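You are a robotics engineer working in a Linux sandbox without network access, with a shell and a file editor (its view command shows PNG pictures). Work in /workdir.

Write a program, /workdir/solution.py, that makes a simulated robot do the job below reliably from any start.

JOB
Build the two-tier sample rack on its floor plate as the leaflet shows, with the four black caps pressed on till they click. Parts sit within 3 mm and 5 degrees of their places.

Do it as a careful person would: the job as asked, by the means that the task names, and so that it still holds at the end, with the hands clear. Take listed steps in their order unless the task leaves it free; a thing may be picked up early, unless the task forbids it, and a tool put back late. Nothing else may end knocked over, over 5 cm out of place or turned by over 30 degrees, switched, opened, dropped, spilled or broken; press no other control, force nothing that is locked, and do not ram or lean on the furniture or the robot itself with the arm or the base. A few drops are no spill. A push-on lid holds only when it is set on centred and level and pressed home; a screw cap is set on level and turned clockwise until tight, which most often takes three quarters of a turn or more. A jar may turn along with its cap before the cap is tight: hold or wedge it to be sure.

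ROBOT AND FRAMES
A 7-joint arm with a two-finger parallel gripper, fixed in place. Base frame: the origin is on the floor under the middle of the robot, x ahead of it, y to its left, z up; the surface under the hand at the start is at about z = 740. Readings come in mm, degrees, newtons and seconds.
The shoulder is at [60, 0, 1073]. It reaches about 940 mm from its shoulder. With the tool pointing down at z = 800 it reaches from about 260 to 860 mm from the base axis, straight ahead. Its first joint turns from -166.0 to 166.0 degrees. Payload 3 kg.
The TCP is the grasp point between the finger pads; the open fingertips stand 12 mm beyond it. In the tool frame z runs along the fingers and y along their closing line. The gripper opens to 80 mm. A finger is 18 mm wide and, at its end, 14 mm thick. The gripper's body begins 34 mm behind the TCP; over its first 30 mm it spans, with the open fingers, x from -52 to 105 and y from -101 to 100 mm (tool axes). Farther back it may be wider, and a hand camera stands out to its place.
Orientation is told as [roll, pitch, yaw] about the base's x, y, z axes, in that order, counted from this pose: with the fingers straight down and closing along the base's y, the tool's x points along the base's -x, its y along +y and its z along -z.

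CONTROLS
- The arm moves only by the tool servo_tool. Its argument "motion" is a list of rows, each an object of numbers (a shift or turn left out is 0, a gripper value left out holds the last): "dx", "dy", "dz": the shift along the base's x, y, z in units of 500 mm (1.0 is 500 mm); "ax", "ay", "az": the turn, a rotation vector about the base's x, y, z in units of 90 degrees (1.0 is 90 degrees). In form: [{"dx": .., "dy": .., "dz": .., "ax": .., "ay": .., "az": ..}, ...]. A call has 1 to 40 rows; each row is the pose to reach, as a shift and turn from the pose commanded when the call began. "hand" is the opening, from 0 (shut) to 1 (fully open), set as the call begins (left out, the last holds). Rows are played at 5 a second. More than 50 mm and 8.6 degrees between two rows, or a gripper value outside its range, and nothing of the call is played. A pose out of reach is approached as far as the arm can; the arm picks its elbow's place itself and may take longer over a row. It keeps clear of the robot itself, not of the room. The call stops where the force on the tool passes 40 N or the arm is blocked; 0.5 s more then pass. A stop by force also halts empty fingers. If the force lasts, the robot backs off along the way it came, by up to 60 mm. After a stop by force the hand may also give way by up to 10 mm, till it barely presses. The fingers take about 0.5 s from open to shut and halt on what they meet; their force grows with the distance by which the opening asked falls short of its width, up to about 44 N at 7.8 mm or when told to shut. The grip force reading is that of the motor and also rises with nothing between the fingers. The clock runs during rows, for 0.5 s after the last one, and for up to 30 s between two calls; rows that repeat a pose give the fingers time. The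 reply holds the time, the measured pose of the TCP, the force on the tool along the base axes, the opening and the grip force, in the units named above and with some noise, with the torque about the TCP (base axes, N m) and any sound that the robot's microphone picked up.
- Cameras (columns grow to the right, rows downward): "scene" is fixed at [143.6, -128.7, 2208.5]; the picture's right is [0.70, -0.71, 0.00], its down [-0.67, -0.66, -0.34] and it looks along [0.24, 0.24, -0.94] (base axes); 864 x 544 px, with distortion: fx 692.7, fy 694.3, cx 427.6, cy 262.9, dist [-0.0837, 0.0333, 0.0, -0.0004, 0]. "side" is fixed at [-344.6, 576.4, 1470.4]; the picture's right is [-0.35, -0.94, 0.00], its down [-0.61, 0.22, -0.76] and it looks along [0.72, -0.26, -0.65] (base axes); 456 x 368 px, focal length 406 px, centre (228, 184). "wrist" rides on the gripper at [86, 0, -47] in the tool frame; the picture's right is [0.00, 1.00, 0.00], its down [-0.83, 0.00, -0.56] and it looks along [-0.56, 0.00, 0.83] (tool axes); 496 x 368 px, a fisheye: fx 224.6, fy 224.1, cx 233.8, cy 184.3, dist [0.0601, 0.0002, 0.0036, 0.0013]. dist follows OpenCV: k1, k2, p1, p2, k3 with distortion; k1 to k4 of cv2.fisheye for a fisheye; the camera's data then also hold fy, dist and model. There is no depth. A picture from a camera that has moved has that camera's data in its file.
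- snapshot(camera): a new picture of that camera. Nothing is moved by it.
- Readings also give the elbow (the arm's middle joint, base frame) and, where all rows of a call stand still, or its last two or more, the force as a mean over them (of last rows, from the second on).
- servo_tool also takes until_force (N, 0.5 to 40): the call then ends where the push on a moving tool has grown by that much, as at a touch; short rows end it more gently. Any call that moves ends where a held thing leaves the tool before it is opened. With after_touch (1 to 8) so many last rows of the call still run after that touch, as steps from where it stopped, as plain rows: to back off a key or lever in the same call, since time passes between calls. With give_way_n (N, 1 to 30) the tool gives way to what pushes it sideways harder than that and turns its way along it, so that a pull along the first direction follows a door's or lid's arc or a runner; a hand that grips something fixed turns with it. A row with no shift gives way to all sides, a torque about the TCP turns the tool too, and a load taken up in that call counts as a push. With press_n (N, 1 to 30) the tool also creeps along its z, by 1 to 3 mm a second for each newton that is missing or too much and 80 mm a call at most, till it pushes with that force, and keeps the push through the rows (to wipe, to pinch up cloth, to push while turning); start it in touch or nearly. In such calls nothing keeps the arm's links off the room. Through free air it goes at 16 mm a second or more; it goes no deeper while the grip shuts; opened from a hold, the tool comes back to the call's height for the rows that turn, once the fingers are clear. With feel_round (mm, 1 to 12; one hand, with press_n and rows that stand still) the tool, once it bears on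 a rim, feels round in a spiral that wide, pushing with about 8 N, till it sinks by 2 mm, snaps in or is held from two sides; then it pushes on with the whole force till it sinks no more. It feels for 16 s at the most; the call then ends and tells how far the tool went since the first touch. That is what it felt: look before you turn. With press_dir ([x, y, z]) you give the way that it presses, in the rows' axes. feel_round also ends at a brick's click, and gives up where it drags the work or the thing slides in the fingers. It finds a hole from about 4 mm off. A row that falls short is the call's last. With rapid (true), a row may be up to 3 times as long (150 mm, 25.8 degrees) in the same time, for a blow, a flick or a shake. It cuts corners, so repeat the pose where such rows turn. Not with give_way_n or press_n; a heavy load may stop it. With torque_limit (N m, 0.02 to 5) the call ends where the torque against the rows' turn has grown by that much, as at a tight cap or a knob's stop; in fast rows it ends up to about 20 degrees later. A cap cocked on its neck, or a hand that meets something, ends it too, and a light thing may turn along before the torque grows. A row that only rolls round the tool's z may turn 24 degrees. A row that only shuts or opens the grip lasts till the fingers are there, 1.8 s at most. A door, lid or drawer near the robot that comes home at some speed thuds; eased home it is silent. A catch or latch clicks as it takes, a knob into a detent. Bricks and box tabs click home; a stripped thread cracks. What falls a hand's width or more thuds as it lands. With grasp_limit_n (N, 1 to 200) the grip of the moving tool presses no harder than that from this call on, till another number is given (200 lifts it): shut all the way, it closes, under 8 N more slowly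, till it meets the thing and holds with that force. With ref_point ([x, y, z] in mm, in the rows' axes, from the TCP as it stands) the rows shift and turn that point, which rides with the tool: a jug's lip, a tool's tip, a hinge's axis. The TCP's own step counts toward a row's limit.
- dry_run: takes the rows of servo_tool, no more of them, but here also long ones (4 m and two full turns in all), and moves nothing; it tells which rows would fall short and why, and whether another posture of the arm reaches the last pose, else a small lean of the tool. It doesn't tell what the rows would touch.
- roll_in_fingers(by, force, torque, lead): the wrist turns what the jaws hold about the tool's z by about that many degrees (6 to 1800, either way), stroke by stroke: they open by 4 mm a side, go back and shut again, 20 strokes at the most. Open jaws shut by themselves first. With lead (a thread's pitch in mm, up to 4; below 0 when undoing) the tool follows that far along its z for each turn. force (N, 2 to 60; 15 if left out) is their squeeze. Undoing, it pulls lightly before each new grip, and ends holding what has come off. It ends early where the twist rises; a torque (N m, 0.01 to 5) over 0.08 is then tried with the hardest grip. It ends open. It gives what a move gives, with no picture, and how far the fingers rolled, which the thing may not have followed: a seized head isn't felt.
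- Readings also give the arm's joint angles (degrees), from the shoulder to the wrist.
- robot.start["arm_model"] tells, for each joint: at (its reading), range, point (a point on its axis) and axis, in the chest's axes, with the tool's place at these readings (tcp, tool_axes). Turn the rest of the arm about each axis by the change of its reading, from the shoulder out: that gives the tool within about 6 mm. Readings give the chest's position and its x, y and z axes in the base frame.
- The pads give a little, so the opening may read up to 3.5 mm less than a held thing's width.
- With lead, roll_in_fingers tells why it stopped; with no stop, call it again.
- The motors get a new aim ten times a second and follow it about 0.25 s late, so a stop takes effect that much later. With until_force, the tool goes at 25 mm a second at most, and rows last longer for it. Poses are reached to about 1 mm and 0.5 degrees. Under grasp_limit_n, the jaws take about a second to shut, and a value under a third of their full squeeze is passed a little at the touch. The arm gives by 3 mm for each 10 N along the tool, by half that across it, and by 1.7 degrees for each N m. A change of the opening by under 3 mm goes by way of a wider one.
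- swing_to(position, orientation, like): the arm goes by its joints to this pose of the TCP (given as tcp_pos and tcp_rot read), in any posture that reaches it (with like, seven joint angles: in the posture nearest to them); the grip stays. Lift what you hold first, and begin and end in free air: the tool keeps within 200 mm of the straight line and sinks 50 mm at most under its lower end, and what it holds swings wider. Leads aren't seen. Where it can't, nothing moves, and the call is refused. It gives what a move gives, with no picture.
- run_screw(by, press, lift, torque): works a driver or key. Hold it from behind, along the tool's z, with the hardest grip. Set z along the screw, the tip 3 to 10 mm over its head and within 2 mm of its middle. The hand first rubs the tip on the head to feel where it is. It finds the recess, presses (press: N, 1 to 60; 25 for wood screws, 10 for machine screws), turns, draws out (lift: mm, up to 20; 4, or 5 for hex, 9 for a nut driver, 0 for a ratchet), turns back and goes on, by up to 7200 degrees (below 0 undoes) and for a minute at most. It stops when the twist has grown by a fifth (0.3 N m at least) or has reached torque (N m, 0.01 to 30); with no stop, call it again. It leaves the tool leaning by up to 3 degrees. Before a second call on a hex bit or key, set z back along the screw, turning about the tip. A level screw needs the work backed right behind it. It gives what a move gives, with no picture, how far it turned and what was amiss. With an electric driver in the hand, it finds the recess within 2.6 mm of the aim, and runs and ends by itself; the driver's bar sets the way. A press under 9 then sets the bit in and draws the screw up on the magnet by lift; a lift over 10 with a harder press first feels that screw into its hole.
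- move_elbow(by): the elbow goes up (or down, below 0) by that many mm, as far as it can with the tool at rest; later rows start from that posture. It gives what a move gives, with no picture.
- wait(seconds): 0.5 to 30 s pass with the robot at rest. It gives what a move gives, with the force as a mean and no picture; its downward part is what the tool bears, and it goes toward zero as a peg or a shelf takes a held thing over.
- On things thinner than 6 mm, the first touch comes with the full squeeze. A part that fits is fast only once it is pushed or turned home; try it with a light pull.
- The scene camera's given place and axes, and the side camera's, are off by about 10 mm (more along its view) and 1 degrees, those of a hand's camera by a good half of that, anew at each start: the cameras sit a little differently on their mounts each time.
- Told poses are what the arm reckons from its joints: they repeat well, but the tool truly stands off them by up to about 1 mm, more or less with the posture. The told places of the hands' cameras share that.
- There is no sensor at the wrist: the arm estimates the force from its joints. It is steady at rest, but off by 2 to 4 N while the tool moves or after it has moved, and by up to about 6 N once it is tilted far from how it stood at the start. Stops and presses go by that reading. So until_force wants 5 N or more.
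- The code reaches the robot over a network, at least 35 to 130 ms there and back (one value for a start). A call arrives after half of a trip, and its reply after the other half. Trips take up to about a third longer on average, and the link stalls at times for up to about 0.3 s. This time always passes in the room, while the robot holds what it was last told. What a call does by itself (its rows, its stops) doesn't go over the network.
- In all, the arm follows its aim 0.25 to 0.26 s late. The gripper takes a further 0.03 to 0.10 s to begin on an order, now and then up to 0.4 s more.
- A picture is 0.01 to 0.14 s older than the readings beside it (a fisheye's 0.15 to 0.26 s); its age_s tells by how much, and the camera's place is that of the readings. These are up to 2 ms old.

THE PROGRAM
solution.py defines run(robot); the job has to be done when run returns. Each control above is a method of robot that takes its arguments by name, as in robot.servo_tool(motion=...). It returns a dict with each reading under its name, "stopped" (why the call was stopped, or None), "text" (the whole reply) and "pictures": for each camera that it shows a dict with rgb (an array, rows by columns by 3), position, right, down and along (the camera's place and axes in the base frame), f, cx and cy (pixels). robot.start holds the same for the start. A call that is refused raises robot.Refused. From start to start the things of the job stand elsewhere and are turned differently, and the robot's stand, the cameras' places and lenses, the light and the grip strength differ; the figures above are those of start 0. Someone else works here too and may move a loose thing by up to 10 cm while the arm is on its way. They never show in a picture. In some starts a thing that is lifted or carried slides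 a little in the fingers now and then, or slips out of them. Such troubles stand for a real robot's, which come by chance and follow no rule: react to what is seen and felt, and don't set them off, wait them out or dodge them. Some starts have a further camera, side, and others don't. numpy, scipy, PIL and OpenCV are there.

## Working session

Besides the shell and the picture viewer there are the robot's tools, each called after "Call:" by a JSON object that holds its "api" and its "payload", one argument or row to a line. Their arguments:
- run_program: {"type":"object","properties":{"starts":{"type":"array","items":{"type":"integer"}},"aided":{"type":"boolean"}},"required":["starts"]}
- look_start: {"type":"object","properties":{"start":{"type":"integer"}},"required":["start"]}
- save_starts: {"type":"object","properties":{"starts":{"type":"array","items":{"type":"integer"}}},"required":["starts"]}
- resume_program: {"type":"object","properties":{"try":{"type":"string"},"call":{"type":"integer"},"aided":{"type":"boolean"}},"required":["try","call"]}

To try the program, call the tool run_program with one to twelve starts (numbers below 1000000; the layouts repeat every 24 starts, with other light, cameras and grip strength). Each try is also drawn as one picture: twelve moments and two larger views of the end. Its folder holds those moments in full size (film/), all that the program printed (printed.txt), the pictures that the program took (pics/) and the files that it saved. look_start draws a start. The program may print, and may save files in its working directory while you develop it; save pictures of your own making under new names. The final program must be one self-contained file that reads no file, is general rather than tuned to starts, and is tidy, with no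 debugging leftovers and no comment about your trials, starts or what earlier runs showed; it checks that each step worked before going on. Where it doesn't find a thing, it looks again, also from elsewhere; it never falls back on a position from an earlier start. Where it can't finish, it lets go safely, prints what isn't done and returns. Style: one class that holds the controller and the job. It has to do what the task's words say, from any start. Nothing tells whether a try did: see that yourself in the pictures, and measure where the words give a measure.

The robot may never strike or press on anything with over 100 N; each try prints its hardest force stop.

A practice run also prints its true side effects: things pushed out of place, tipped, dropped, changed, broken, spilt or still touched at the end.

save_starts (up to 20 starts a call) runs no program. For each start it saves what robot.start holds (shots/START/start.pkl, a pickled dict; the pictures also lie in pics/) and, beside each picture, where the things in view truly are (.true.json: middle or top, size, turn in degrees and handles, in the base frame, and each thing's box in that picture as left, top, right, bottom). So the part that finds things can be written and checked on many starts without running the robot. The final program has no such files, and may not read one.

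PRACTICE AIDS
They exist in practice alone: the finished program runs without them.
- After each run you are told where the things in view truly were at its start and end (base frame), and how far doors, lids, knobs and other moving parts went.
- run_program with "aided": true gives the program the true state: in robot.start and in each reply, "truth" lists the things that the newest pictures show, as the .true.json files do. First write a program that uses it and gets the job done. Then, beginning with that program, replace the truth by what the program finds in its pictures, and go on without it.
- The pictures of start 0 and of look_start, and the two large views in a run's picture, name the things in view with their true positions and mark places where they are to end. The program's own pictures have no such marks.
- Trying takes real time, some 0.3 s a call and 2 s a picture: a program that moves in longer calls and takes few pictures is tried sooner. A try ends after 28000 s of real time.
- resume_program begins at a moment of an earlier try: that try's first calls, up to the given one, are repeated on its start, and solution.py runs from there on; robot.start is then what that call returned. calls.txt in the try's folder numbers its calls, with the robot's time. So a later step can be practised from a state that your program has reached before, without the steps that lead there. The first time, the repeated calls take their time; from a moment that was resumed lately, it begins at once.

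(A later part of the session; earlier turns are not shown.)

```bash
cd /workdir; cat src/a_geom.py src/b_parts.py src/c_view.py src/d_colour.py
```

```text
"""Builds the two-tier sample rack on its floor plate.

Parts are found by fitting their shapes to pictures of the wrist camera. Lengths are in mm,
angles in degrees, and poses are 4 x 4 matrices in the base frame unless told otherwise.
"""
import re
from collections import Counter
from contextlib import suppress
from functools import lru_cache, partial
from itertools import product, takewhile
from types import SimpleNamespace

import cv2
import numpy as np
from scipy import ndimage
from scipy.spatial import ConvexHull, cKDTree
from scipy.spatial.transform import Rotation


# ---------------------------------------------------------------- poses

def shift(x=0.0, y=0.0, z=0.0):
    pose = np.eye(4)
    pose[:3, 3] = x, y, z
    return pose


def turn(x=0.0, y=0.0, z=0.0):
    """The pose that turns by this rotation vector."""
    pose = np.eye(4)
    pose[:3, :3] = cv2.Rodrigues(np.radians([x, y, z]).astype(float))[0]
    return pose


def inverse(pose):
    out = np.eye(4)
    out[:3, :3] = pose[:3, :3].T
    out[:3, 3] = -pose[:3, 3] @ pose[:3, :3]
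    return out


def apply(pose, points):
    return np.asarray(points) @ pose[:3, :3].T + pose[:3, 3]


def nudge(pose, step, pivot):
    """The pose shifted by step[:3] and turned by step[3:] about the pivot."""
    return shift(*(pivot + step[:3])) @ turn(*step[3:]) @ shift(*-pivot) @ pose


def turn_between(start, end):
    """The rotation vector that takes one pose's axes to the other's."""
    return Rotation.from_matrix(end[:3, :3] @ start[:3, :3].T).as_rotvec(degrees=True)


def is_near(one, other, length, angle):
    return norm(one[:3, 3] - other[:3, 3]) < length and norm(turn_between(one, other)) < angle


def heading(vector):
    return np.degrees(np.arctan2(vector[1], vector[0]))


def tilt(pose):
    return np.degrees(np.arccos(np.clip(pose[..., 2, 2], -1, 1)))


def wrap(angle, middle=0.0):
    return (angle - middle + 180) % 360 - 180 + middle


def norm(vectors):
    return np.linalg.norm(vectors, axis=-1)


def unit(vectors):
    return vectors / (norm(vectors)[..., None] + 1e-12)


def dot(one, other):
    return np.einsum('...i,...i', one, other)


def across(vectors, axis):
    """The directions of the vectors' parts at right angles to the axis."""
    return unit(vectors - dot(vectors, axis)[..., None] * axis)


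# ---------------------------------------------------------------- shapes

def block(x, y, *sections):
    """Corners of a stack of rectangles (z, half x, half y) centred on x, y."""
    return np.array([(x + i * half_x, y + j * half_y, z) for z, half_x, half_y in sections
                     for i in (-1, 1) for j in (-1, 1)], float)


def box(x, y, z):
    return np.array(list(product(x, y, z)), float)


def rod(x, y, *sections, sides=20):
    """Corners of a stack of circles (z, radius) centred on x, y."""
    angles = np.arange(sides) * 2 * np.pi / sides
    return np.array([(x + r * np.cos(a), y + r * np.sin(a), z) for z, r in sections for a in angles])


def make_shape(pieces, spacing=2.5):
    """A union of convex pieces (colour, corners): their planes, and points along their edges."""
    planes, samples = [], []
    for number, (_, corners) in enumerate(pieces):
        hull = ConvexHull(corners)
        planes.append(np.unique(hull.equations.round(4), axis=0))
        normals = hull.equations[:, :3]
        for i, k in product(range(len(normals)), range(3)):
            j = hull.neighbors[i, k]
            if j > i and normals[i] @ normals[j] < 0.9999:
                a, b = corners[np.delete(hull.simplices[i], k)]
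                count = max(1, round(norm(b - a) / spacing))
                samples += [np.r_[a + (b - a) * (n + 0.5) / count, unit(b - a), normals[i], normals[j], number]
                            for n in range(count)]
    samples = np.array(samples)
    corners = np.vstack([piece[1] for piece in pieces])
    middle = (corners.min(0) + corners.max(0)) / 2
    return SimpleNamespace(
        planes=np.vstack(planes), firsts=np.cumsum([0] + [len(p) for p in planes[:-1]]),
        colours=np.array([piece[0] for piece in pieces]), corners=corners, middle=middle,
        radius=norm(corners - middle).max(), points=samples[:, :3], along=samples[:, 3:6],
        faces=(samples[:, 6:9], samples[:, 9:12]), piece=samples[:, 12].astype(int))


def distance(shape, points):
    """About how far points, given in the shape's frame, lie outside it."""
    heights = shape.planes[:, :3] @ points.T + shape.planes[:, 3:]
    return np.maximum.reduceat(heights, shape.firsts).min(0)


def paint(shape, pose):
    """The colours that a shape's pieces show in this pose. The sides of a bar that lies level mirror the bench."""
    turned_up = BAR_FACES @ pose[2, :3] > 0.92
    if shape.colours[0] != GREY:
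        return shape.colours
    return np.where(turned_up | ~turned_up.any(), GREY, STEEL)


def cast(shape, pose, eye, rays):
    """How far unit rays from the eye go till they meet the shape, and the colour they meet."""
    back = inverse(pose)
    eye, rays = apply(back, eye), rays @ pose[:3, :3]
    depth, colour = np.full(len(rays), np.inf), np.full(len(rays), -1)
    to_middle = shape.middle - eye
    near = to_middle @ to_middle - np.maximum(rays @ to_middle, 0) ** 2 < shape.radius ** 2
    if near.any():
        slope = shape.planes[:, :3] @ rays[near].T
        reach = -(shape.planes[:, :3] @ eye + shape.planes[:, 3])[:, None] / (slope + 1e-12)
        enter = np.maximum.reduceat(np.where(slope < 0, reach, 0), shape.firsts)
        leave = np.minimum.reduceat(np.where(slope < 0, np.inf, reach), shape.firsts)
        enter[(enter >= leave) | (enter <= 0)] = np.inf
        depth[near] = enter.min(0)
        colour[near] = np.where(np.isfinite(depth[near]), paint(shape, pose)[enter.argmin(0)], -1)
    return depth, colour


def cast_all(bodies, eye, rays):
    """Like cast, for the nearest of several bodies (shape, pose)."""
    depth, colour = np.full(len(rays), np.inf), np.full(len(rays), -1)
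    for shape, pose in bodies:
        own_depth, own_colour = cast(shape, pose, eye, rays)
        colour = np.where(own_depth < depth, own_colour, colour)
        depth = np.minimum(depth, own_depth)
    return depth, colour


# ---------------------------------------------------------------- the kit and the hand

BENCH, BLUE, ORANGE, YELLOW, BLACK, GREY, SLATE, WHITE, WOOD, STEEL = range(10)
BENCH_Z = 740.0
PLATE_TOP, HOLDER_TOP = 11.0, 15.0
POST_X, POST_Y, RACK_Y, PIN_Y = 110.0, 50.0, 10.0, -70.0
TIER, RAIL_TOP, POCKET_FLOOR, POCKET_PLAY, SLOT_PITCH = 100.0, 96.0, 68.0, 14.0, 58.0
PIN_TOP, SPIGOT_HEIGHT, CAP_HEIGHT = 33.0, 20.0, 24.0
BAR_FACES = np.array([(0, 0, 1), (-1, 0, 0), (1, 0, 0)] + [(0, 0, -1)] * 5 + [(0, 0, 0)] * 2)


def spigot(x, y, z):
    return STEEL, block(x, y, (z, 6, 6), (z + 14, 6, 6), (z + SPIGOT_HEIGHT, 3.5, 3.5))


def plate_pieces():
    pieces = [(SLATE, box((-140, 140), (-85, 85), (3, PLATE_TOP))),
              (WHITE, box((-56, 56), (-80, -62), (PLATE_TOP, PLATE_TOP + 0.3)))]
    for x in (-POST_X, POST_X):
        pieces += [spigot(x, RACK_Y + y, PLATE_TOP) for y in (-POST_Y, POST_Y)]
        pieces.append((STEEL, rod(x, PIN_Y, (PLATE_TOP, 5), (PIN_TOP, 5), sides=8)))
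    return pieces


def frame_pieces():
    """An end frame stands on z = 0 with its posts along y and its pockets toward +x."""
    brace = apply(shift(0, 0, 56) @ turn(-60.7), rod(0, 0, (-47, 2.5), (47, 2.5), sides=6))
    pieces = [(BLUE, brace)] + [(BLUE, box((-6, 6), (-42, 42), z)) for z in ((16.5, 30.5), (82, RAIL_TOP))]
    for y in (-POST_Y, POST_Y):
        pieces += [(BLUE, block(0, y, (0, 8.8, 8.8), (TIER, 8.8, 8.8))), spigot(0, y, TIER),
                   (BLUE, box((8.5, 22), (y - 9.5, y + 9.5), (65, POCKET_FLOOR)))]
        pieces += [(BLUE, box((8.5, 22), (y + 7 * side, y + 9.5 * side), (67, 79))) for side in (-1, 1)]
    return pieces


def beam_pieces():
    ribs = [slot * SLOT_PITCH + side for slot in (-1, 0, 1) for side in (-17, 17)]
    return [(ORANGE, block(0, 0, (0, 97, 5), (3, 99.7, 6), (18, 99.7, 6)))] + [
        (ORANGE, block(x, 0, (17.5, 3.2, 5.9), (23, 0.7, 3.5))) for x in ribs]


def bar_pieces():
    """A bar has a skin on each face, in the order of BAR_FACES. Its end walls count as part of its underside."""
    skins = [box((-13, 13), (-56, 56), (15.8, 16))]
    skins += [box((12.5 * side, 13 * side), (-42, 42), (0.2, 15.8)) for side in (-1, 1)]
    skins += [box((-13, 13), (-42, 42), (0, 0.2))]
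    for side in (-1, 1):
        skins += [box((-13, 13), (42 * side, 56 * side), (13.3, 13.5)),
                  box((-13, 13), (41.8 * side, 42.1 * side), (0.1, 13.4))]
    return [(GREY, skin) for skin in skins] + [(STEEL, box((-12.4, 12.4), (-55.9, 55.9), (13.5, 15.8))),
                                               (STEEL, box((-12.5, 12.5), (-41.9, 41.9), (0.2, 13.5)))]


def bollard_pieces():
    bands = [(YELLOW, 0, 12), (BLACK, 12, 18), (YELLOW, 18, 30), (BLACK, 30, 36)]
    return [(colour, rod(0, 0, (low, 10), (high, 10))) for colour, low, high in bands] + [
        (YELLOW, rod(0, 0, (36, 10), (42.5, 10), (46, 6)))]


def holder_pieces():
    return [(WOOD, box((-120, 120), (-70, 70), (0, HOLDER_TOP)))] + [
        (STEEL, block(x, y, (HOLDER_TOP, 9, 1.5), (HOLDER_TOP + 8, 9, 1.5)))
        for x in (-93, -31, 31, 93) for y in (-POST_Y, POST_Y)]


def leaflet_pieces():
    """The leaflet leans back, toward +y, on a prop."""
    return [(WHITE, apply(turn(-30), box((-210, 210), (0, 2), (2, 305)))),
            (STEEL, np.vstack([box((-205, 205), (8, 240), [0]), box((-205, 205), [155], [255])]))]


SHAPES = {
    'plate': make_shape(plate_pieces(), 4), 'frame': make_shape(frame_pieces(), 3),
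    'beam': make_shape(beam_pieces(), 2), 'bar': make_shape(bar_pieces(), 2),
    'bollard': make_shape(bollard_pieces(), 2),
    'cap': make_shape([(BLACK, block(0, 0, (0, 9.3, 9.3), (CAP_HEIGHT, 9.3, 9.3)))], 1.5),
    'holder': make_shape(holder_pieces(), 4), 'leaflet': make_shape(leaflet_pieces(), 6),
}
KIT = {'frame': 4, 'beam': 4, 'bar': 6, 'bollard': 2, 'cap': 4}
# The turns in which a thing can come to rest; in the first it is upright.
RESTS = {
    'frame': [turn(), turn(0, -90), turn(0, 79), turn(0, 90), turn(0, 101), turn(0, -79), turn(0, -101),
              turn(9), turn(-9), turn(0, 25), turn(0, -25), turn(90), turn(-90)],
    'beam': [turn(), turn(90)], 'bar': [turn(), turn(0, 90), turn(0, 180)],
    'bollard': [turn(), turn(0, 90), turn(0, 180)], 'cap': [turn(), turn(0, 90)],
}
# Turns all round, for a part that has fallen against other things.
ASKEW = {
    'frame': [turn(0, pitch) @ turn(roll) for pitch in range(-75, 76, 15)
              for roll in range(0, 360, 15 + abs(pitch) // 5)],
    'beam': [turn(0, pitch) @ turn(roll) for pitch in range(0, 91, 6) for roll in range(0, 360, 45)],
    'bar': [turn(pitch) @ turn(0, roll) for pitch in range(0, 90, 10) for roll in range(0, 360, 30)],
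    'bollard': [turn(0, pitch) for pitch in range(15, 180, 15)],
    'cap': [turn(0, pitch) @ turn(0, 0, roll) for pitch in (30, 60, 90) for roll in (0, 30, 60)],
}


def make_thing(kind, pose):
    """A thing on the bench. place is its number among the rack's places; latches and caps are for frames."""
    return SimpleNamespace(kind=kind, pose=pose, place=None, seen_closely=False, latches=None, caps=[])


def members(thing):
    """The kind and pose of a thing and of each cap that has clicked onto it."""
    return [(thing.kind, thing.pose)] + [('cap', thing.pose @ cap) for cap in thing.caps]


def all_but(things, without):
    return [thing for thing in things if all(thing is not other for other in without)]


def middle_of(thing):
    return apply(thing.pose, SHAPES[thing.kind].middle)


def gap_between(thing, other):
    return distance(SHAPES[thing.kind], apply(inverse(thing.pose) @ other.pose, SHAPES[other.kind].points)).min()


@lru_cache(maxsize=None)
def hand_shape(opening):
    """The gripper and its camera in the tool frame."""
    pieces = [block(0, 0, (-34, 18, 101), (-70, 28, 104), (-100, 32, 104)), box((-52, -20), (-14, 14), (-100, -38)),
              box((72, 106), (-14, 14), (-75, -42)), box((0, 100), (-8, 8), (-125, -62)),
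              box((-25, 25), (-90, 90), (-160, -100)), rod(0, 0, (-100, 50), (-290, 60), sides=8)]
    for side in (-1, 1):
        inner = side * opening / 2
        pieces += [box((-9, 9), (inner, inner + side * 14.5), (-7, 12)),
                   np.vstack([box((-9, 9), (inner + side * 9, inner + side * 15), [-7]),
                              box((-11, 11), (inner + side * 9, inner + side * 26.5), (-34, -26))])]
    return make_shape([(STEEL, piece) for piece in pieces], 6)


# ---------------------------------------------------------------- pictures

def camera_pose(picture):
    left, _, right = np.linalg.svd(np.array([picture['right'], picture['down'], picture['along']], float).T)
    pose = shift(*picture['position'])
    pose[:3, :3] = left @ right
    return pose


def make_lens(picture):
    """The camera's lens, as a table of the radius in the picture against the angle off its axis."""
    k = np.r_[picture.get('dist', []), np.zeros(5)]
    if picture.get('model') == 'fisheye':
        angles = np.linspace(0, 1.4, 700)
        radii = angles * np.polyval([k[3], k[2], k[1], k[0], 1], angles ** 2)
    else:
        angles = np.linspace(0, 1.0, 700)
        radii = np.tan(angles) * np.polyval([k[4], k[1], k[0], 1], np.tan(angles) ** 2)
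    lens = SimpleNamespace(angles=angles, radii=radii, centre=np.array([picture['cx'], picture['cy']]),
                           focal=np.array([picture['f'], picture.get('fy', picture['f'])]))
    flat = (np.dstack(np.indices(picture['rgb'].shape[:2])[::-1]) - lens.centre) / lens.focal
    off_axis = np.interp(norm(flat), radii, angles)
    lens.rays = np.dstack([unit(flat) * np.sin(off_axis)[..., None], np.cos(off_axis)])
    lens.field, lens.bench = off_axis < 1.03, bench_tone([picture['rgb']])
    return lens


def project(view, points):
    local = (points - view.pose[:3, 3]) @ view.pose[:3, :3]
    aside = np.hypot(local[:, 0], local[:, 1]) + 1e-9
    radius = np.interp(np.arctan2(aside, local[:, 2]), view.lens.angles, view.lens.radii)
    return local[:, :2] * (radius / aside)[:, None] * view.lens.focal + view.lens.centre


def sample(image, pixels):
    """The image's values at these pixels; 0 outside it."""
    count = pixels[..., 0].size
    grid = np.zeros(((count // 256 + 1) * 256, 2), np.float32)
    grid[:count] = pixels.reshape(-1, 2)
    values = cv2.remap(image, grid.reshape(-1, 256, 2), None, cv2.INTER_LINEAR)
    return values.reshape(len(grid), -1)[:count].reshape(pixels.shape[:-1] + image.shape[2:])


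def ramp(values, zero, one):
    return np.clip((values - zero) / (one - zero), 0, 1)


def clear_of_hand(lens, camera_in_tool, opening, margin):
    """The pixels that neither the fingers nor the gripper's body cover."""
    rays = lens.rays[::2, ::2]
    depth, _ = cast(hand_shape(round(opening)), inverse(camera_in_tool), np.zeros(3), rays.reshape(-1, 3))
    covered = (np.isfinite(depth) & (depth > 30)).reshape(rays.shape[:2]).astype(np.uint8)
    covered = cv2.resize(covered, lens.field.shape[::-1], interpolation=cv2.INTER_NEAREST)
    return cv2.dilate(covered, np.ones((2 * margin + 1,) * 2, np.uint8)) == 0


def make_view(picture, lens, pose, clear):
    valid = cv2.erode((lens.field & clear).astype(np.uint8), np.ones((5, 5), np.uint8), borderValue=0)
    rgb = cv2.GaussianBlur(np.asarray(picture['rgb'], np.float32), (0, 0), 0.6)
    return SimpleNamespace(lens=lens, pose=pose, rgb=rgb, valid=valid.astype(np.float32),
                           colours=classify(rgb, lens.bench))


def tones(rgb):
    """Red against green, blue against green, and green, as logarithms."""
    red, green, blue = np.moveaxis(np.log(np.asarray(rgb, np.float32) + 8), -1, 0)
    return np.array([red - green, blue - green, green])


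def bench_tone(images):
    """The tones of the bench top, the commonest bright tan in these images: it tells the colour cast."""
    rgb = np.vstack([cv2.blur(np.asarray(image, np.float32), (3, 3))[::3, ::3].reshape(-1, 3) for image in images])
    found = tones(rgb[(rgb[:, 1] > 0.6 * np.percentile(rgb[:, 1], 85)) & (rgb[:, 0] < 250)])
    found = found[:, (found[0] > 0) & (found[0] < 0.4) & (found[1] > -0.7) & (found[1] < -0.24)]
    return np.median(found, axis=1) if found.shape[1] > 200 else np.array([0.17, -0.4, 5.1])


def classify(rgb, bench):
    """For each colour of the kit, how well each pixel matches it, from 0 to 1."""
    warm, cool, light = tones(rgb) - (bench - (0.17, -0.4, 0)).astype(np.float32)[:, None, None]
    redder, bluer = warm - 0.17 + 0.055 * light, cool + 0.4 - 0.17 * light
    neutral = ramp(cool - warm, -0.42, -0.25) * ramp(cool - warm, 0.15, 0.03)
    match = np.zeros((STEEL,) + light.shape, np.float32)
    match[BLUE] = ramp(cool + 0.3 * warm, 0.1, 0.25)
    match[ORANGE] = ramp(warm + 0.22 * cool, 0.2, 0.32) * ramp(light + warm, -1.9, -1.5)
    match[YELLOW] = ramp(cool + 2 * warm, 0.2, -0.15) * ramp(cool, -0.7, -0.95) * ramp(warm + 0.1 * light, 0.12, 0.22)
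    match[BENCH] = ramp(abs(redder), 0.075, 0.04) * ramp(abs(bluer), 0.17, 0.1) * ramp(light, -1.2, -0.7)
    match[WOOD] = ramp(redder, 0.04, 0.08) * ramp(light, -1.5, -1.1) * (1 - match[ORANGE]) * (1 - match[YELLOW])
    match[BLACK] = np.maximum(ramp(light, -0.7, -1.7), neutral * ramp(light, -0.15, -0.4))
    match[BLACK] *= (1 - match[[BLUE, ORANGE, YELLOW]].max(0)) * ramp(cool - warm, 0.07, -0.05)
    match[GREY] = ramp(bluer, 0.12, 0.2) * ramp(cool - warm, 0.12, 0.02) * ramp(light, -1.3, -0.6)
    match[WHITE] = ramp(bluer, 0.08, 0.16) * ramp(cool - warm, 0, -0.1) * ramp(light, -1.2, -0.5)
    match[[GREY, WHITE]] *= ramp(warm, 0.2, 0.1)
    match[SLATE] = np.maximum(ramp(cool - warm, -0.1, 0.05) * ramp(light, 0, -0.2), 0.5 * ramp(light, -1.1, -1.6))
    match[SLATE] *= 1 - match[BLUE]
    return match
```

```bash
cd /workdir; cat src/e_fit.py src/f_find.py src/i_dev.py
```

```text
# ---------------------------------------------------------------- fitting shapes to pictures

LEVEL = (8, 8, 0.01, 0.005, 0.005, 10)


def outline(view, shape, pose, others):
    """The points where the shape's coloured pieces end in this view, unless something hides them."""
    eye, axes, colours = view.pose[:3, 3], pose[:3, :3], paint(shape, pose)[shape.piece]
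    sight = shape.points - apply(inverse(pose), eye)
    facing = [dot(face, sight) for face in shape.faces]
    index = np.flatnonzero((facing[0] * facing[1] < 0) & (colours != STEEL))
    index = index[sample(view.valid, project(view, apply(pose, shape.points[index]))) > 0.99]
    points, along = apply(pose, shape.points[index]), shape.along[index] @ axes.T
    outward = unit(np.cross(along, points - eye))
    outward *= np.sign(dot(outward @ axes, shape.faces[0][index] + shape.faces[1][index]))[:, None]
    colours, depth = colours[index], norm(points - eye)
    pixel = (depth / view.lens.focal[0])[:, None]
    rays = np.vstack([unit(points + outward * pixel * step - eye) for step in (0.15, 2.5)])
    met, met_colour = (a.reshape(2, -1) for a in cast_all([(shape, pose)] + others, eye, rays))
    alike = (met_colour == colours) | (met_colour == WHITE) & (colours == GREY)
    keep = (met > depth - 4).all(0) & ~alike.any(0)
    points, along, outward = points[keep], along[keep], outward[keep]
    pixels = project(view, points)
    tangents = (project(view, points + 0.1 * along) - pixels) * 10
    normals = unit(tangents[:, ::-1] * (1, -1))
    scale = dot(project(view, points + 0.1 * outward) - pixels, normals) * 10
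    return SimpleNamespace(points=points, pixels=pixels, normals=normals * np.sign(scale)[:, None],
                           gain=outward * abs(scale)[:, None], colours=colours[keep],
                           share=np.minimum(norm(tangents), 1.5))


def match_edges(view, shape, pose, others, reach):
    """The outline, with the offset (pixels) to the picture's best edge for each point and the trust in it."""
    line = outline(view, shape, pose, others)
    steps = np.arange(-reach - 2, reach + 2.1, 0.5)
    grid = line.pixels[:, None] + line.normals[:, None] * steps[:, None]
    sideways = line.normals[:, None, ::-1] * (1, -1)
    rgb = sum(sample(view.rgb, grid + sideways * k) for k in (-1, 0, 1)) / 3
    own = np.zeros(grid.shape[:2])
    for colour in set(line.colours):
        own[line.colours == colour] = sample(view.colours[colour], grid[line.colours == colour])
    slope = norm(rgb[:, 4:-2] - rgb[:, 2:-4])
    before, peak, after = slope[:, :-2], slope[:, 1:-1], slope[:, 2:]
    trust = ramp(own[:, :-8] - 0.8 * own[:, 8:], 0.05, 0.5) * ramp(peak, 2, 8) * (peak >= before) * (peak > after)
    trust *= sample(view.valid, grid[:, 4:-4])
    best = np.arange(len(grid)), (trust * np.sqrt(peak) * np.exp(-0.7 * (steps[4:-4] / reach) ** 2)).argmax(1)
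    fraction = (before[best] - after[best]) / np.minimum(before[best] - 2 * peak[best] + after[best], -1e-6) / 2
    line.offset, line.trust = steps[4:-4][best[1]] + 0.5 * np.clip(fraction, -1, 1), trust[best]
    return line


def edge_rows(line, pivot, axes):
    """How each offset changes with a shift along and a turn about these axes through the pivot."""
    return np.hstack([line.gain @ axes, np.radians(np.cross(line.points - pivot, line.gain) @ axes)])


def solve_edges(rows, lines, reach, drift, slack):
    """The step that best cancels the offsets, ignoring stray edges and keeping drift + step within its slack."""
    offsets = np.concatenate([line.offset for line in lines])
    trust = np.concatenate([line.trust * line.share for line in lines])
    step, stiffness = np.zeros(rows.shape[1]), 1 / np.square(slack)
    for width in (0.8, 0.4, 0.25, 0.25):
        weighted = rows.T * trust / (1 + ((offsets - rows @ step) / (width * reach)) ** 2) ** 2
        step = np.linalg.solve(weighted @ rows + np.diag(stiffness), weighted @ offsets - stiffness * drift)
    return step


def support(lines):
    """The share of the outlines that lies on edges of the pictures; the worst direction counts extra."""
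    share = np.concatenate([line.share for line in lines])
    found = share * np.concatenate([line.trust * ramp(abs(line.offset), 1.8, 0.8) for line in lines])
    overall = found.sum() / (share.sum() + 4)
    facing = (unit(np.vstack([line.gain[:, :2] for line in lines])) @ rod(0, 0, (0, 1), sides=12)[:6, :2].T) ** 4
    return 0.7 * overall + 0.3 * ((found @ facing + 3 * overall) / (share @ facing + 3)).min()


def fit_group(views, bodies, slack, others, reaches, axes, pivot):
    """The common move that puts the bodies' outlines on the views' edges, and their support then.

    slack tells how far they may be expected to shift along and turn about the axes.
    """
    def match_all(move, reach):
        moved = [(shape, move @ pose) for shape, pose in bodies]
        return [match_edges(view, *body, moved[:number] + moved[number + 1:] + list(others), reach)
                for view in views for number, body in enumerate(moved)]

    move, drift = np.eye(4), np.zeros(6)
    for reach in reaches:
        lines = match_all(move, reach)
        rows = np.vstack([edge_rows(line, pivot + axes @ drift[:3], axes) for line in lines])
        drift += solve_edges(rows, lines, reach, drift, slack)
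        move = nudge(np.eye(4), np.r_[axes @ drift[:3], axes @ drift[3:]], pivot)
    return move, support(match_all(move, 2))


def fit(views, shape, start, slack, others=(), reaches=(6, 4, 3, 2, 2), axes=np.eye(3), pivot=None):
    """The pose near start at which the shape's outline lies on the views' edges, and its support."""
    pivot = apply(start, shape.middle) if pivot is None else pivot
    move, quality = fit_group(views, [(shape, start)], slack, others, reaches, axes, pivot)
    return move @ start, quality


def fit_mount(views, plate):
    """Fits the camera's error on its mount along with the plate's pose, corrects the views, and gives both."""
    slack = np.array([8, 8, 8, 1, 1, 1, 30, 30, 0.05, 0.01, 0.01, 5])
    drift, mount = np.zeros(12), np.eye(4)
    for reach in (14, 10, 6, 4, 3, 2, 2, 2):
        lines = [match_edges(view, SHAPES['plate'], plate, [], reach) for view in views]
        rows = np.block([[-edge_rows(line, view.pose[:3, 3], view.pose[:3, :3]),
                          edge_rows(line, plate[:3, 3], np.eye(3))] for view, line in zip(views, lines)])
        step = solve_edges(rows, lines, reach, drift, slack)
        change = shift(*step[:3]) @ turn(*step[3:6])
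        drift, mount, plate = drift + step, mount @ change, nudge(plate, step[6:], plate[:3, 3])
        for view in views:
            view.pose = view.pose @ change
    return mount, plate


# ---------------------------------------------------------------- finding things

CELL = 4.0
# The support from which a thing counts as seen.
SURE = {'plate': 0.43, 'frame': 0.55, 'beam': 0.6, 'bar': 0.6, 'bollard': 0.36, 'cap': 0.58}


def ground_grid(centre, radius, z):
    """The points of a level square grid, by x and y."""
    offsets = np.arange(-radius, radius + 1, CELL)
    x, y = np.meshgrid(centre[0] + offsets, centre[1] + offsets, indexing='ij')
    return np.dstack([x, y, np.full_like(x, z)])


def colour_sums(views, points, colours):
    """For each point, the number of views that show it, and the sum of each colour's match there."""
    sums = np.zeros((len(colours) + 1, points[..., 0].size), np.float32)
    for view in views:
        pixels = project(view, points.reshape(-1, 3))
        for total, image in zip(sums, [view.valid] + [view.colours[colour] * view.valid for colour in colours]):
            total += sample(image, pixels)
    return sums.reshape((-1,) + points.shape[:-1])


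def find_board(views, kind, centre, radius):
    """The rough pose of the patch of bench that looks most like the plate, the holder or the leaflet's foot."""
    shape = SHAPES[kind]
    half_x, half_y, top = shape.corners[:8].max(0)
    x, y, _ = np.moveaxis(ground_grid((0, 0), 240, 0), -1, 0)
    inner, outer = ((abs(x) < half_x + rim) & (abs(y) < half_y + rim) for rim in (0, 20))
    if kind == 'leaflet':
        inner, outer, top = inner & (y > 0) & (y < 30), outer & (abs(y) < 30), 0
    kernel = (inner / inner.sum() - 0.9 * outer / outer.sum()).astype(np.float32)
    grid = ground_grid(centre, radius, BENCH_Z + top)
    seen, own, bench = colour_sums(views, grid, [shape.colours[0], BENCH])
    evidence = (own - bench) / (own + bench + 0.2 * seen + 0.3)
    middle, best = (len(grid) - 1) / 2, (-np.inf, None)
    for yaw in range(0, 360, 3):
        turned = cv2.warpAffine(evidence, cv2.getRotationMatrix2D((middle, middle), -yaw, 1), evidence.shape)
        _, score, _, (column, row) = cv2.minMaxLoc(cv2.filter2D(turned, -1, kernel, borderType=cv2.BORDER_CONSTANT))
        if score > best[0]:
            best = score, turn(0, 0, yaw) @ shift((row - middle) * CELL, (column - middle) * CELL)
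    return shift(*grid.mean((0, 1))[:2], BENCH_Z) @ best[1]


def label_forward(views, plate):
    """The plate's pose, turned so that its label lies where the views show it."""
    def whiteness(pose):
        return colour_sums(views, apply(pose, box(range(-50, 51, 5), (-76, -71, -66), [PLATE_TOP])), [WHITE])[1].sum()
    return max(plate, plate @ turn(0, 0, 180), key=whiteness)


def find_bench(views, centre):
    """The corners of the bench top."""
    grid = ground_grid(centre, 800, BENCH_Z)
    seen, bench = colour_sums(views, grid, [BENCH])
    labels, _ = ndimage.label(ndimage.binary_opening(bench > np.maximum(1.5, 0.5 * seen), iterations=2))
    top = grid[labels == np.bincount(labels.ravel())[1:].argmax() + 1]
    return cv2.boxPoints(cv2.minAreaRect(top[:, :2].astype(np.float32)))


def find_clutter(views, bench, bodies):
    """Points of the bench that are covered by something other than these bodies."""
    grid = ground_grid(bench.mean(0), 760, BENCH_Z + 2)
    seen, bare = colour_sums(views, grid, [BENCH])
    points = grid[ndimage.binary_opening((bare < 0.15 * seen + 0.1) & (inside_by(bench, grid) > 15), iterations=2)]
    for shape, pose in bodies:
        points = points[distance(shape, apply(inverse(pose), points)) > 25]
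    return points


def inside_by(corners, points):
    """How far points lie inside the rectangle with these corners."""
    sides = corners[[1, 3]] - corners[0]
    return (norm(sides) / 2 - abs((points[..., :2] - corners.mean(0)) @ unit(sides).T)).min(-1)


def carve(views, centre, radius, height, bench):
    """A grid over the bench that tells for each colour how sure the views are that a cell is filled with it."""
    ground = ground_grid(centre, radius, BENCH_Z + CELL / 2)
    size, colours = ground.shape[:2] + (int(height / CELL),), [BLUE, ORANGE, YELLOW, GREY, BLACK, WHITE]
    within = np.argwhere((inside_by(bench, ground) > 8) & (norm((ground - SHOULDER)[..., :2]) < 990))
    filled = {colour: np.full(size, -0.5, np.float32) for colour in colours}
    for level in range(size[2]):
        cells, empty = np.c_[within, np.full(len(within), level)], np.zeros(len(within), np.float32)
        for view in views:
            empty += colour_sums([view], ground[0, 0] + cells * CELL, [BENCH])[1]
            cells, empty = cells[empty < 1.5 + 0.2 * len(views)], empty[empty < 1.5 + 0.2 * len(views)]
        seen, *sums = colour_sums(views, ground[0, 0] + cells * CELL, colours)
        for colour, own in zip(colours, sums):
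            hidden = np.minimum(sum(total for total in sums[:4] if total is not own), seen - own)
            filled[colour][tuple(cells.T)] = np.maximum((2 * own + hidden - seen) / (seen - 0.7 * hidden + 0.7), -0.5)
    return SimpleNamespace(origin=ground[0, 0], size=size, filled=filled, floor=np.zeros(size[:2]))


@lru_cache(maxsize=None)
def probes(kind, colours):
    """Points well spread through those pieces of a part that show its main colour, and points just outside the part."""
    shape, random = SHAPES[kind], np.random.default_rng(0)
    inner = []
    for number in np.flatnonzero(np.equal(colours, min(colours))):
        edge = shape.points[shape.piece == number]
        inner.append(edge[random.integers(len(edge), size=(len(edge), 2))].mean(1) * 0.9 + edge.mean(0) * 0.1)
    outer = random.uniform(shape.corners.min(0) - 10, shape.corners.max(0) + 10, (6000, 3))
    spread = []
    for points, count in ((np.vstack(inner), 72), (outer[abs(distance(shape, outer) - 8) < 2], 48)):
        chosen, gaps = [], norm(points - points.mean(0))
        for _ in range(count):
            chosen.append(points[gaps.argmax()])
            gaps = np.minimum(gaps, norm(points - chosen[-1]))
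        spread.append(np.array(chosen))
    return spread


def guess_poses(space, kind, count, askew):
    """The poses, all unlike, in which a part best matches the filled cells of its colour."""
    shape = SHAPES[kind]
    filled, floor, height = space.filled[shape.colours[0]], space.floor, shape.corners[:, 2].max() + 8
    if askew:
        floor, height = ndimage.maximum_filter(floor, int(2 * shape.radius / CELL)), shape.radius + 8
    seeds = np.argwhere(filled > 0.25)
    seeds = seeds[seeds[:, 2] * CELL < floor[seeds[:, 0], seeds[:, 1]] + height]
    if askew:
        seeds = seeds[np.argsort(-filled[tuple(seeds.T)])[:3000]]
    else:
        seeds = seeds[np.random.default_rng(0).permutation(len(seeds))[:9000]]
    strides = np.array(filled.strides) // filled.itemsize

    def values(places, points):
        offsets = np.round(points / CELL).astype(int)
        levels = np.clip(places[:, 2:] + offsets[:, 2], 0, filled.shape[2] - 1)
        return filled.take((places[:, :2] @ strides[:2])[:, None] + offsets[:, :2] @ strides[:2] + levels, mode='clip')

    def match(places, pose, points):
        around = values(places, apply(pose, halo[:points * 2 // 3]))
        return values(places, apply(pose, core[:points])).mean(1) - 0.7 * np.maximum(around, 0).mean(1)

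    guesses = []
    for rest in (ASKEW if askew else RESTS)[kind]:
        core, halo = probes(kind, tuple(paint(shape, rest)))
        thick = core[distance(shape, core) <= np.percentile(distance(shape, core), 30) + 0.5]
        anchored = rest @ shift(*-thick[norm(thick - shape.middle).argmin()])
        foot = (seeds[:, 2] + 0.5) * CELL + apply(anchored, shape.corners)[:, 2].min()
        borne = (foot > -CELL) & (foot < floor[seeds[:, 0], seeds[:, 1]] + 2 * CELL)
        hanging = 0.004 * np.clip(foot[borne], 0, 25)
        for yaw in range(0, 360, 12 if askew and kind != 'beam' else 6):
            pose = turn(0, 0, yaw) @ anchored
            best = np.argsort(hanging - match(seeds[borne], pose, 14))[:60 if askew else 400]
            places = seeds[borne][best]
            scores = match(places, pose, len(core)) - hanging[best]
            places, scores = places[np.argsort(-scores)], -np.sort(-scores)
            apart = np.sort(np.unique(places[:, :2] // 8 @ strides[:2], return_index=True)[1])
            guesses += [(scores[i], shift(*space.origin + places[i] * CELL) @ pose)
                        for i in apart[:count] if scores[i] > 0.08]
    guesses.sort(key=lambda guess: -guess[0])
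    return unlike_poses(kind, [pose for _, pose in guesses[:4000]], count, askew)


def unlike_poses(kind, poses, count, askew):
    """The first of the poses that differ from each other, a few on each of up to count spots."""
    chosen, spots = [], 0
    middle, most, least_gap = SHAPES[kind].middle, 1 + askew + (kind == 'frame'), 15 if askew else 25
    for pose in poses:
        near = [other for other in chosen if norm(apply(pose, middle) - apply(other, middle)) < 40]
        alike = [other for other in near if abs(tilt(pose) - tilt(other)) < 45]
        if (near or spots < count) and len(alike) < most:
            if all(pose_gap(kind, pose, other) > least_gap for other in alike):
                chosen.append(pose)
                spots += not near
    return chosen


def like_poses(kind, pose):
    """All poses in which a part is the same as in this one."""
    step = {'beam': 180, 'bar': 180, 'cap': 90, 'bollard': 15}.get(kind, 360)
    return [pose @ turn(0, 0, angle) for angle in range(0, 360, step)]


def upside_down(kind, pose):
    return pose @ shift(*2 * SHAPES[kind].middle) @ turn(0, 180)


def pose_gap(kind, one, other):
    """How far the farthest corner of a part has to go from one pose to the other."""
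    corners = SHAPES[kind].corners * ((0, 0, 1) if kind == 'bollard' else 1)
    return min(norm(apply(pose, corners) - apply(other, corners)).max() for pose in like_poses(kind, one)[:4])


def gap_below(kind, pose, others):
    """How far a part is from the nearest thing that could bear it."""
    points = apply(pose, SHAPES[kind].points)
    gaps = [distance(shape, apply(inverse(at), points)).min() for shape, at in others]
    return min(gaps + [points[:, 2].min() - BENCH_Z])


def ground_below(point, bodies):
    """How high over the bench that surface is which lies under a point."""
    return max(0.0, point[2] - cast_all(bodies, point, -UP[None])[0][0] - BENCH_Z)


def set_level(kind, pose, height):
    """The nearest pose in which a part lies flat on a surface this high over the bench."""
    shape = SHAPES[kind]
    up = pose[:3, abs(pose[2, :3]).argmax()]
    error = Rotation.align_vectors([(0, 0, np.sign(up[2]))], [up])[0].as_rotvec(degrees=True)
    level = nudge(pose, np.r_[0, 0, 0, error], apply(pose, shape.middle))
    return shift(0, 0, BENCH_Z + height - apply(level, shape.corners)[:, 2].min()) @ level


def settle(views, kind, guess, others, askew):
    """Fits a loose part. Where it may as well lie flat on the bench, the plate or the holder, it is set so."""
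    shape = SHAPES[kind]
    middle = apply(guess, shape.middle)
    others = [(s, at) for s, at in others if norm(apply(at, s.middle) - middle) < s.radius + shape.radius + 150]
    lean = (8, 8) if askew or kind == 'frame' else {'beam': (0.1, 3), 'bar': (3, 0.1)}.get(kind, (0.1, 0.1))
    axes = guess[:3, :3] if kind == 'frame' else turn(0, 0, heading(guess[:3, 0]))[:3, :3]
    pose, quality = fit(views, shape, guess, (8, 8, 4, *lean, 10), others, (6, 4, 3, 2), axes)
    for height in (0, PLATE_TOP, HOLDER_TOP):
        level = set_level(kind, pose, height)
        if pose_gap(kind, pose, level) < 9 and abs(gap_below(kind, level, others)) < 2:
            level, level_quality = fit(views, shape, level, LEVEL, others, (3, 2))
            if level_quality > quality - (0.05 if kind == 'frame' else 0.15):
                return level, max(quality, level_quality)
    return pose, quality


def other_rests(kind, pose):
    """The poses that a part in this pose is most easily mistaken for."""
    shape = SHAPES[kind]
    if kind == 'frame':
        return [pose @ shift(0, 0, z) @ turn(*axis) @ shift(0, 0, -50) for axis in 180 * np.eye(3) for z in (50, 62)]
    foot = apply(pose, shape.corners)[:, 2].min()
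    axes = {'beam': [0], 'bar': [1]}.get(kind, [0, 1])
    poses = [pose @ shift(*shape.middle) @ turn(*angle * np.eye(3)[axis]) @ shift(*-shape.middle)
             for axis in axes for angle in (90, 180, 270)]
    poses += [pose @ shift(x) for x in (-24, -12, 12, 24) if kind == 'beam']
    return [shift(0, 0, foot - apply(other, shape.corners)[:, 2].min()) @ other for other in poses]


def clear_space(space, kind, pose):
    """Empties the cells that a thing which is known accounts for."""
    shape = SHAPES[kind]
    corners = (apply(pose, shape.corners) - space.origin) / CELL
    low = np.maximum(corners.min(0) - 3, 0).astype(int)
    high = np.minimum(corners.max(0) + 4, space.size).astype(int)
    if (high > low).all():
        cells = np.indices(high - low).reshape(3, -1).T + low
        gaps = distance(shape, apply(inverse(pose), space.origin + cells * CELL))
        if kind != 'leaflet':
            np.maximum.at(space.floor, tuple(cells[gaps < 10, :2].T), min(HOLDER_TOP if kind == 'plate' else np.inf,
                                                                         corners[:, 2].max() * CELL))
        for colour, filled in space.filled.items():
            own = tuple(cells[gaps < (7 if colour in shape.colours or kind == 'leaflet' else 1)].T)
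            filled[own] = np.minimum(filled[own], -0.1)


@lru_cache(maxsize=None)
def bulk(kind):
    """Points all through a part."""
    shape = SHAPES[kind]
    points = np.random.default_rng(0).uniform(shape.corners.min(0), shape.corners.max(0), (4000, 3))
    return points[distance(shape, points) < -1.5][:200]


def overlaps(kind, pose, others):
    """Whether a good deal of a part would lie within other bodies."""
    points = apply(pose, bulk(kind))
    return any((distance(shape, apply(inverse(at), points)) < 0).mean() > 0.2 for shape, at in others)


def presence(views, kind, pose, others):
    """How much better the views' colours are explained with a part in this pose than without it, from -1 to 1."""
    points, gains = apply(pose, bulk(kind)), []
    for view in views:
        eye, pixels = view.pose[:3, 3], project(view, points)
        depth, own = cast(SHAPES[kind], pose, eye, unit(points - eye))
        behind, other = cast_all(others, eye, unit(points - eye))
        match = [sample(image, pixels) for image in (*view.colours, view.colours[GREY])]
        gain = np.choose(own, match, mode='clip') - np.choose(other, match, mode='clip')
        gains += list(gain[(depth < behind) & (sample(view.valid, pixels) > 0.99)])
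    return sum(gains) / (len(gains) + 120)


def find(views, space, kind, count, others):
    """The poses of up to count parts of a kind, besides the bodies (shape, pose) that are known."""
    def rating(result):
        pose, quality = result
        unlikely = 0.05 * (tilt(pose) > 45) + 0.25 * (tilt(pose) > 135 and kind == 'bollard')
        unlikely += 0.03 * max(0, abs(gap_below(kind, pose, others)) - 3)
        if kind == 'cap':
            middle = apply(pose, SHAPES[kind].middle)
            unlikely += 0.3 * (middle[2] - BENCH_Z - ground_below(middle, others) > CAP_HEIGHT)
        return quality - unlikely - 0.5 * ramp(presence(views, kind, pose, others), 0.35, 0)

    def best_near(pose, askew):
        starts = [pose] + other_rests(kind, pose)
        result = max((settle(views, kind, start, others, askew) for start in starts), key=rating)
        return result if askew or rating(result) > 0.8 else max(result, best_near(result[0], True), key=rating)

    def rough_fits(cells, askew):
        small = kind == 'cap' and not askew
        guesses = guess_poses(cells, kind, 2 * (count - len(found)) + (8 if small else 3), askew)
        middles = [apply(guess, SHAPES[kind].middle) for guess in guesses if small]
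        guesses += [set_level(kind, shift(*middle) @ turn(0, 0, yaw), ground_below(middle, others))
                    for middle in middles for yaw in (0, 30, 60)]
        return sorted((settle(views, kind, guess, others, askew) for guess in guesses), key=rating, reverse=True)

    found, others, colour = [], list(others), SHAPES[kind].colours[0]
    for askew, rounds in ((False, 3), (True, 2)):
        untried = SimpleNamespace(origin=space.origin, size=space.size, filled={colour: space.filled[colour].copy()},
                                  floor=space.floor.copy())
        for _ in takewhile(lambda _: len(found) < count, range(rounds)):
            for result in rough_fits(untried, askew):
                if len(found) < count and rating(result) > 0.7 * SURE[kind] and not overlaps(kind, result[0], others):
                    result = best_near(result[0], askew)
                    find.log.append((kind, [round(float(rating(result)), 2)], result[0][:3, 3].round().tolist()))  # DEV
                    if rating(result) > SURE[kind] and not overlaps(kind, result[0], others):
                        found.append(result[0])
                        others.append((SHAPES[kind], result[0]))
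                        clear_space(space, kind, result[0])
                        clear_space(untried, kind, result[0])
                elif rating(result) < 0.5 * SURE[kind]:
                    clear_space(untried, kind, result[0])
    return found


find.log = []  # DEV
import pickle, sys, traceback  # DEV
LOG = open('log.txt', 'w') if 'dev' not in sys.modules else sys.stdout  # DEV
RECORD = []  # DEV
DEV = SimpleNamespace(drop=0.0, lean=45, at=(0.15, 1.0), rng=None, last=None, mode='', kinds=KIT, most=99, until=99, limit=5000)  # DEV
def dev_setup(): pass  # DEV
def dev_reading(self):  # DEV
    usual = ('time', 'tcp_', 'contact_', 'torque', 'width', 'finger_', 'joint', 'elbow', 'chest', 'mean', 'truth')  # DEV
    for line in self.reading['text'].split('\n'):  # DEV
        if 'heard' in line or not line.startswith(usual) and 'changed by as much' not in line: self.log('  >>', line[:230], self.reading['tcp_pos'], self.reading['width'])  # DEV
def dev_picture(self, picture, shot):  # DEV
    if 'heard' in shot.get('text', ''): self.log('  >> in shot', shot['text'][:200])  # DEV
    RECORD.append(dict(picture={**picture, 'rgb': cv2.imencode('.png', picture['rgb'])[1]}, mount=self.mount, tool=self.tool, width=self.reading['width'], time=self.reading['time'], bench=self.bench, clutter=self.clutter, tone=self.lens.bench, held=[t is self.held for t in self.things], things=[(t.kind, t.pose, t.place) for t in self.things], truth=shot.get('truth'), more=[(t.latches, list(t.caps)) for t in self.things]))  # DEV
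    print('#%d' % (len(RECORD) - 1), end=' ', file=LOG)  # DEV
def dev_drop(self, way):  # DEV
    DEV.rng = DEV.rng or np.random.default_rng(int(abs(self.mount[0, 3]) * 1e4) + int(self.robot.start['pictures']['wrist']['rgb'].sum()))  # DEV
    if not self.held or self.held.kind not in DEV.kinds or DEV.last == len(self.open_places()) or DEV.most <= 0 or norm(way[-1][:2, 3] - self.plate.pose[:2, 3]) > 150: return  # DEV
    DEV.last = len(self.open_places())  # DEV
    if DEV.rng.random() > DEV.drop: return  # DEV
    DEV.most -= 1  # DEV
    way = spaced(self.tool, way, 10); k = int(DEV.rng.uniform(*DEV.at) * len(way))  # DEV
    self.move(way[:max(k, 1)], rest=0); self.log('INJECTED DROP', self.held.kind, apply(inverse(self.plate.pose), self.tool[:3, 3]))  # DEV
    leans = [nudge(self.tool, np.r_[0, 0, 65, unit(DEV.rng.normal(size=2)) * DEV.lean, 0], self.tool[:3, 3]) for _ in range(30)]  # DEV
    self.move([shift(0, 0, 65) @ self.tool] + [p for p in leans if strain(p) < 2.2][:1], rest=0)  # DEV
    self.servo([(0, 0, 0, 0, 0, 0)] * 2, hand=float(self.grip_width + 25) / 80); self.set_hand(0)  # DEV
def dev_save(): pickle.dump(RECORD, open('record.pkl', 'wb'))  # DEV
```

```bash
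cd /workdir; grep -n -B12 -A6 'stopped on its way' runs/041_start1027/log.txt | cut -c1-200; cat ed.py; cat chk.py
```

```text
186- 557 edge 257.19 False
187-#58  559 in hand by [-0.0, 0.4, -1.2] [0.0, -0.3, -0.1] q 0.96
188- 568 set down at 1.88 [-0.5, 0.6, 1.1] tilt 0.0 [331.3, 22.5, 755.5, -0.4, 0.1, 67.2]
189- 569   crept [0.1, 0.0, 0.0]
190-#59  572 refit beam None [365.9, 106.5, 740.0] by 0.84 q 0.93
191- 572 aside bar None [541.5, -485.1, 740.0] 0.0
192- 572 PICK bar tilt 0.0 [478.2, -10.4, 768.3, -8.1, -12.6, 147.2] grasp [0.0, 46.6, 17.3] open 44 cost 4.1
193-#60  583 refit bar None [564.1, -118.4, 751.0] by 0.23 q 0.8
194- 589 width 25.8 off [-0.5, -0.2, 0.2] [-0.3, 0.9, -0.6]
195- 590 edge 344.31 False
196- 592   >> stops so far: 1, the hardest at 48 N [541.3, -116.4, 906.4] 25.8
197- 592   >> stopped in row 5: the force on the tool passed its limit at 48 N (the readings are from after the stop); the commanded pose is now the measured one [541.3, -116.4, 906.4] 25.8
198: 592 TROUBLE the hand was stopped on its way 
199- 593   >> stops so far: 1, the hardest at 48 N [541.7, -117.0, 923.9] 25.8
200- 597   >> stops so far: 1, the hardest at 48 N [558.7, 443.1, 907.2] 25.8
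201- 599   >> stops so far: 1, the hardest at 48 N [558.7, 443.3, 906.9] 25.8
202- 599 swung 63.21 to 0.05 [43.4, 27.4, -0.7, 109.0, -18.1, 33.7, -123.0] in 1.5
203-#61  599 in hand by [0.0, 0.7, 10.3] [-0.0, -0.0, 0.2] q 0.19
204- 605   >> stops so far: 1, the hardest at 48 N [558.2, 443.0, 767.7] 25.8
def sub(f,a,b):
    s=open(f).read();assert s.count(a)==1,(f,a,s.count(a));open(f,'w').write(s.replace(a,b))
def between(path,start,end,new):
    s=open(path).read();i=s.index(start);j=s.index(end,i);open(path,'w').write(s[:i]+new+s[j:])
# chk.py FILE : lines "name px py yaw ; x y z yaw ; ..." (true end places) against the rack's places
from dev import *
for line in open(sys.argv[1]):
    head,*parts=line.strip().split(';');name,*pl=head.split();x,y,a=map(float,pl);P=shift(x,y,740)@turn(0,0,a)
    M=np.array([apply(P@p,SHAPES[k].middle) for k,p in PLACES]);used=[];E=[];A=[]
    for part in parts:
        *c,yaw=map(float,part.split());n=norm(M-c).argmin();used.append(n);E.append(norm(M[n]-c));k=PLACES[n][0]
        d=wrap(yaw-heading((P@PLACES[n][1])[:3,0]));A.append(0 if k=='bollard' else abs(d) if k=='frame' else min(abs(d),180-abs(d)))
    print(name,len(set(used)),'places; worst %.1f mm (%s %d), %.0f deg; mean %.1f'%(max(E),PLACES[used[np.argmax(E)]][0],used[np.argmax(E)],max(A),np.mean(E)))
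```

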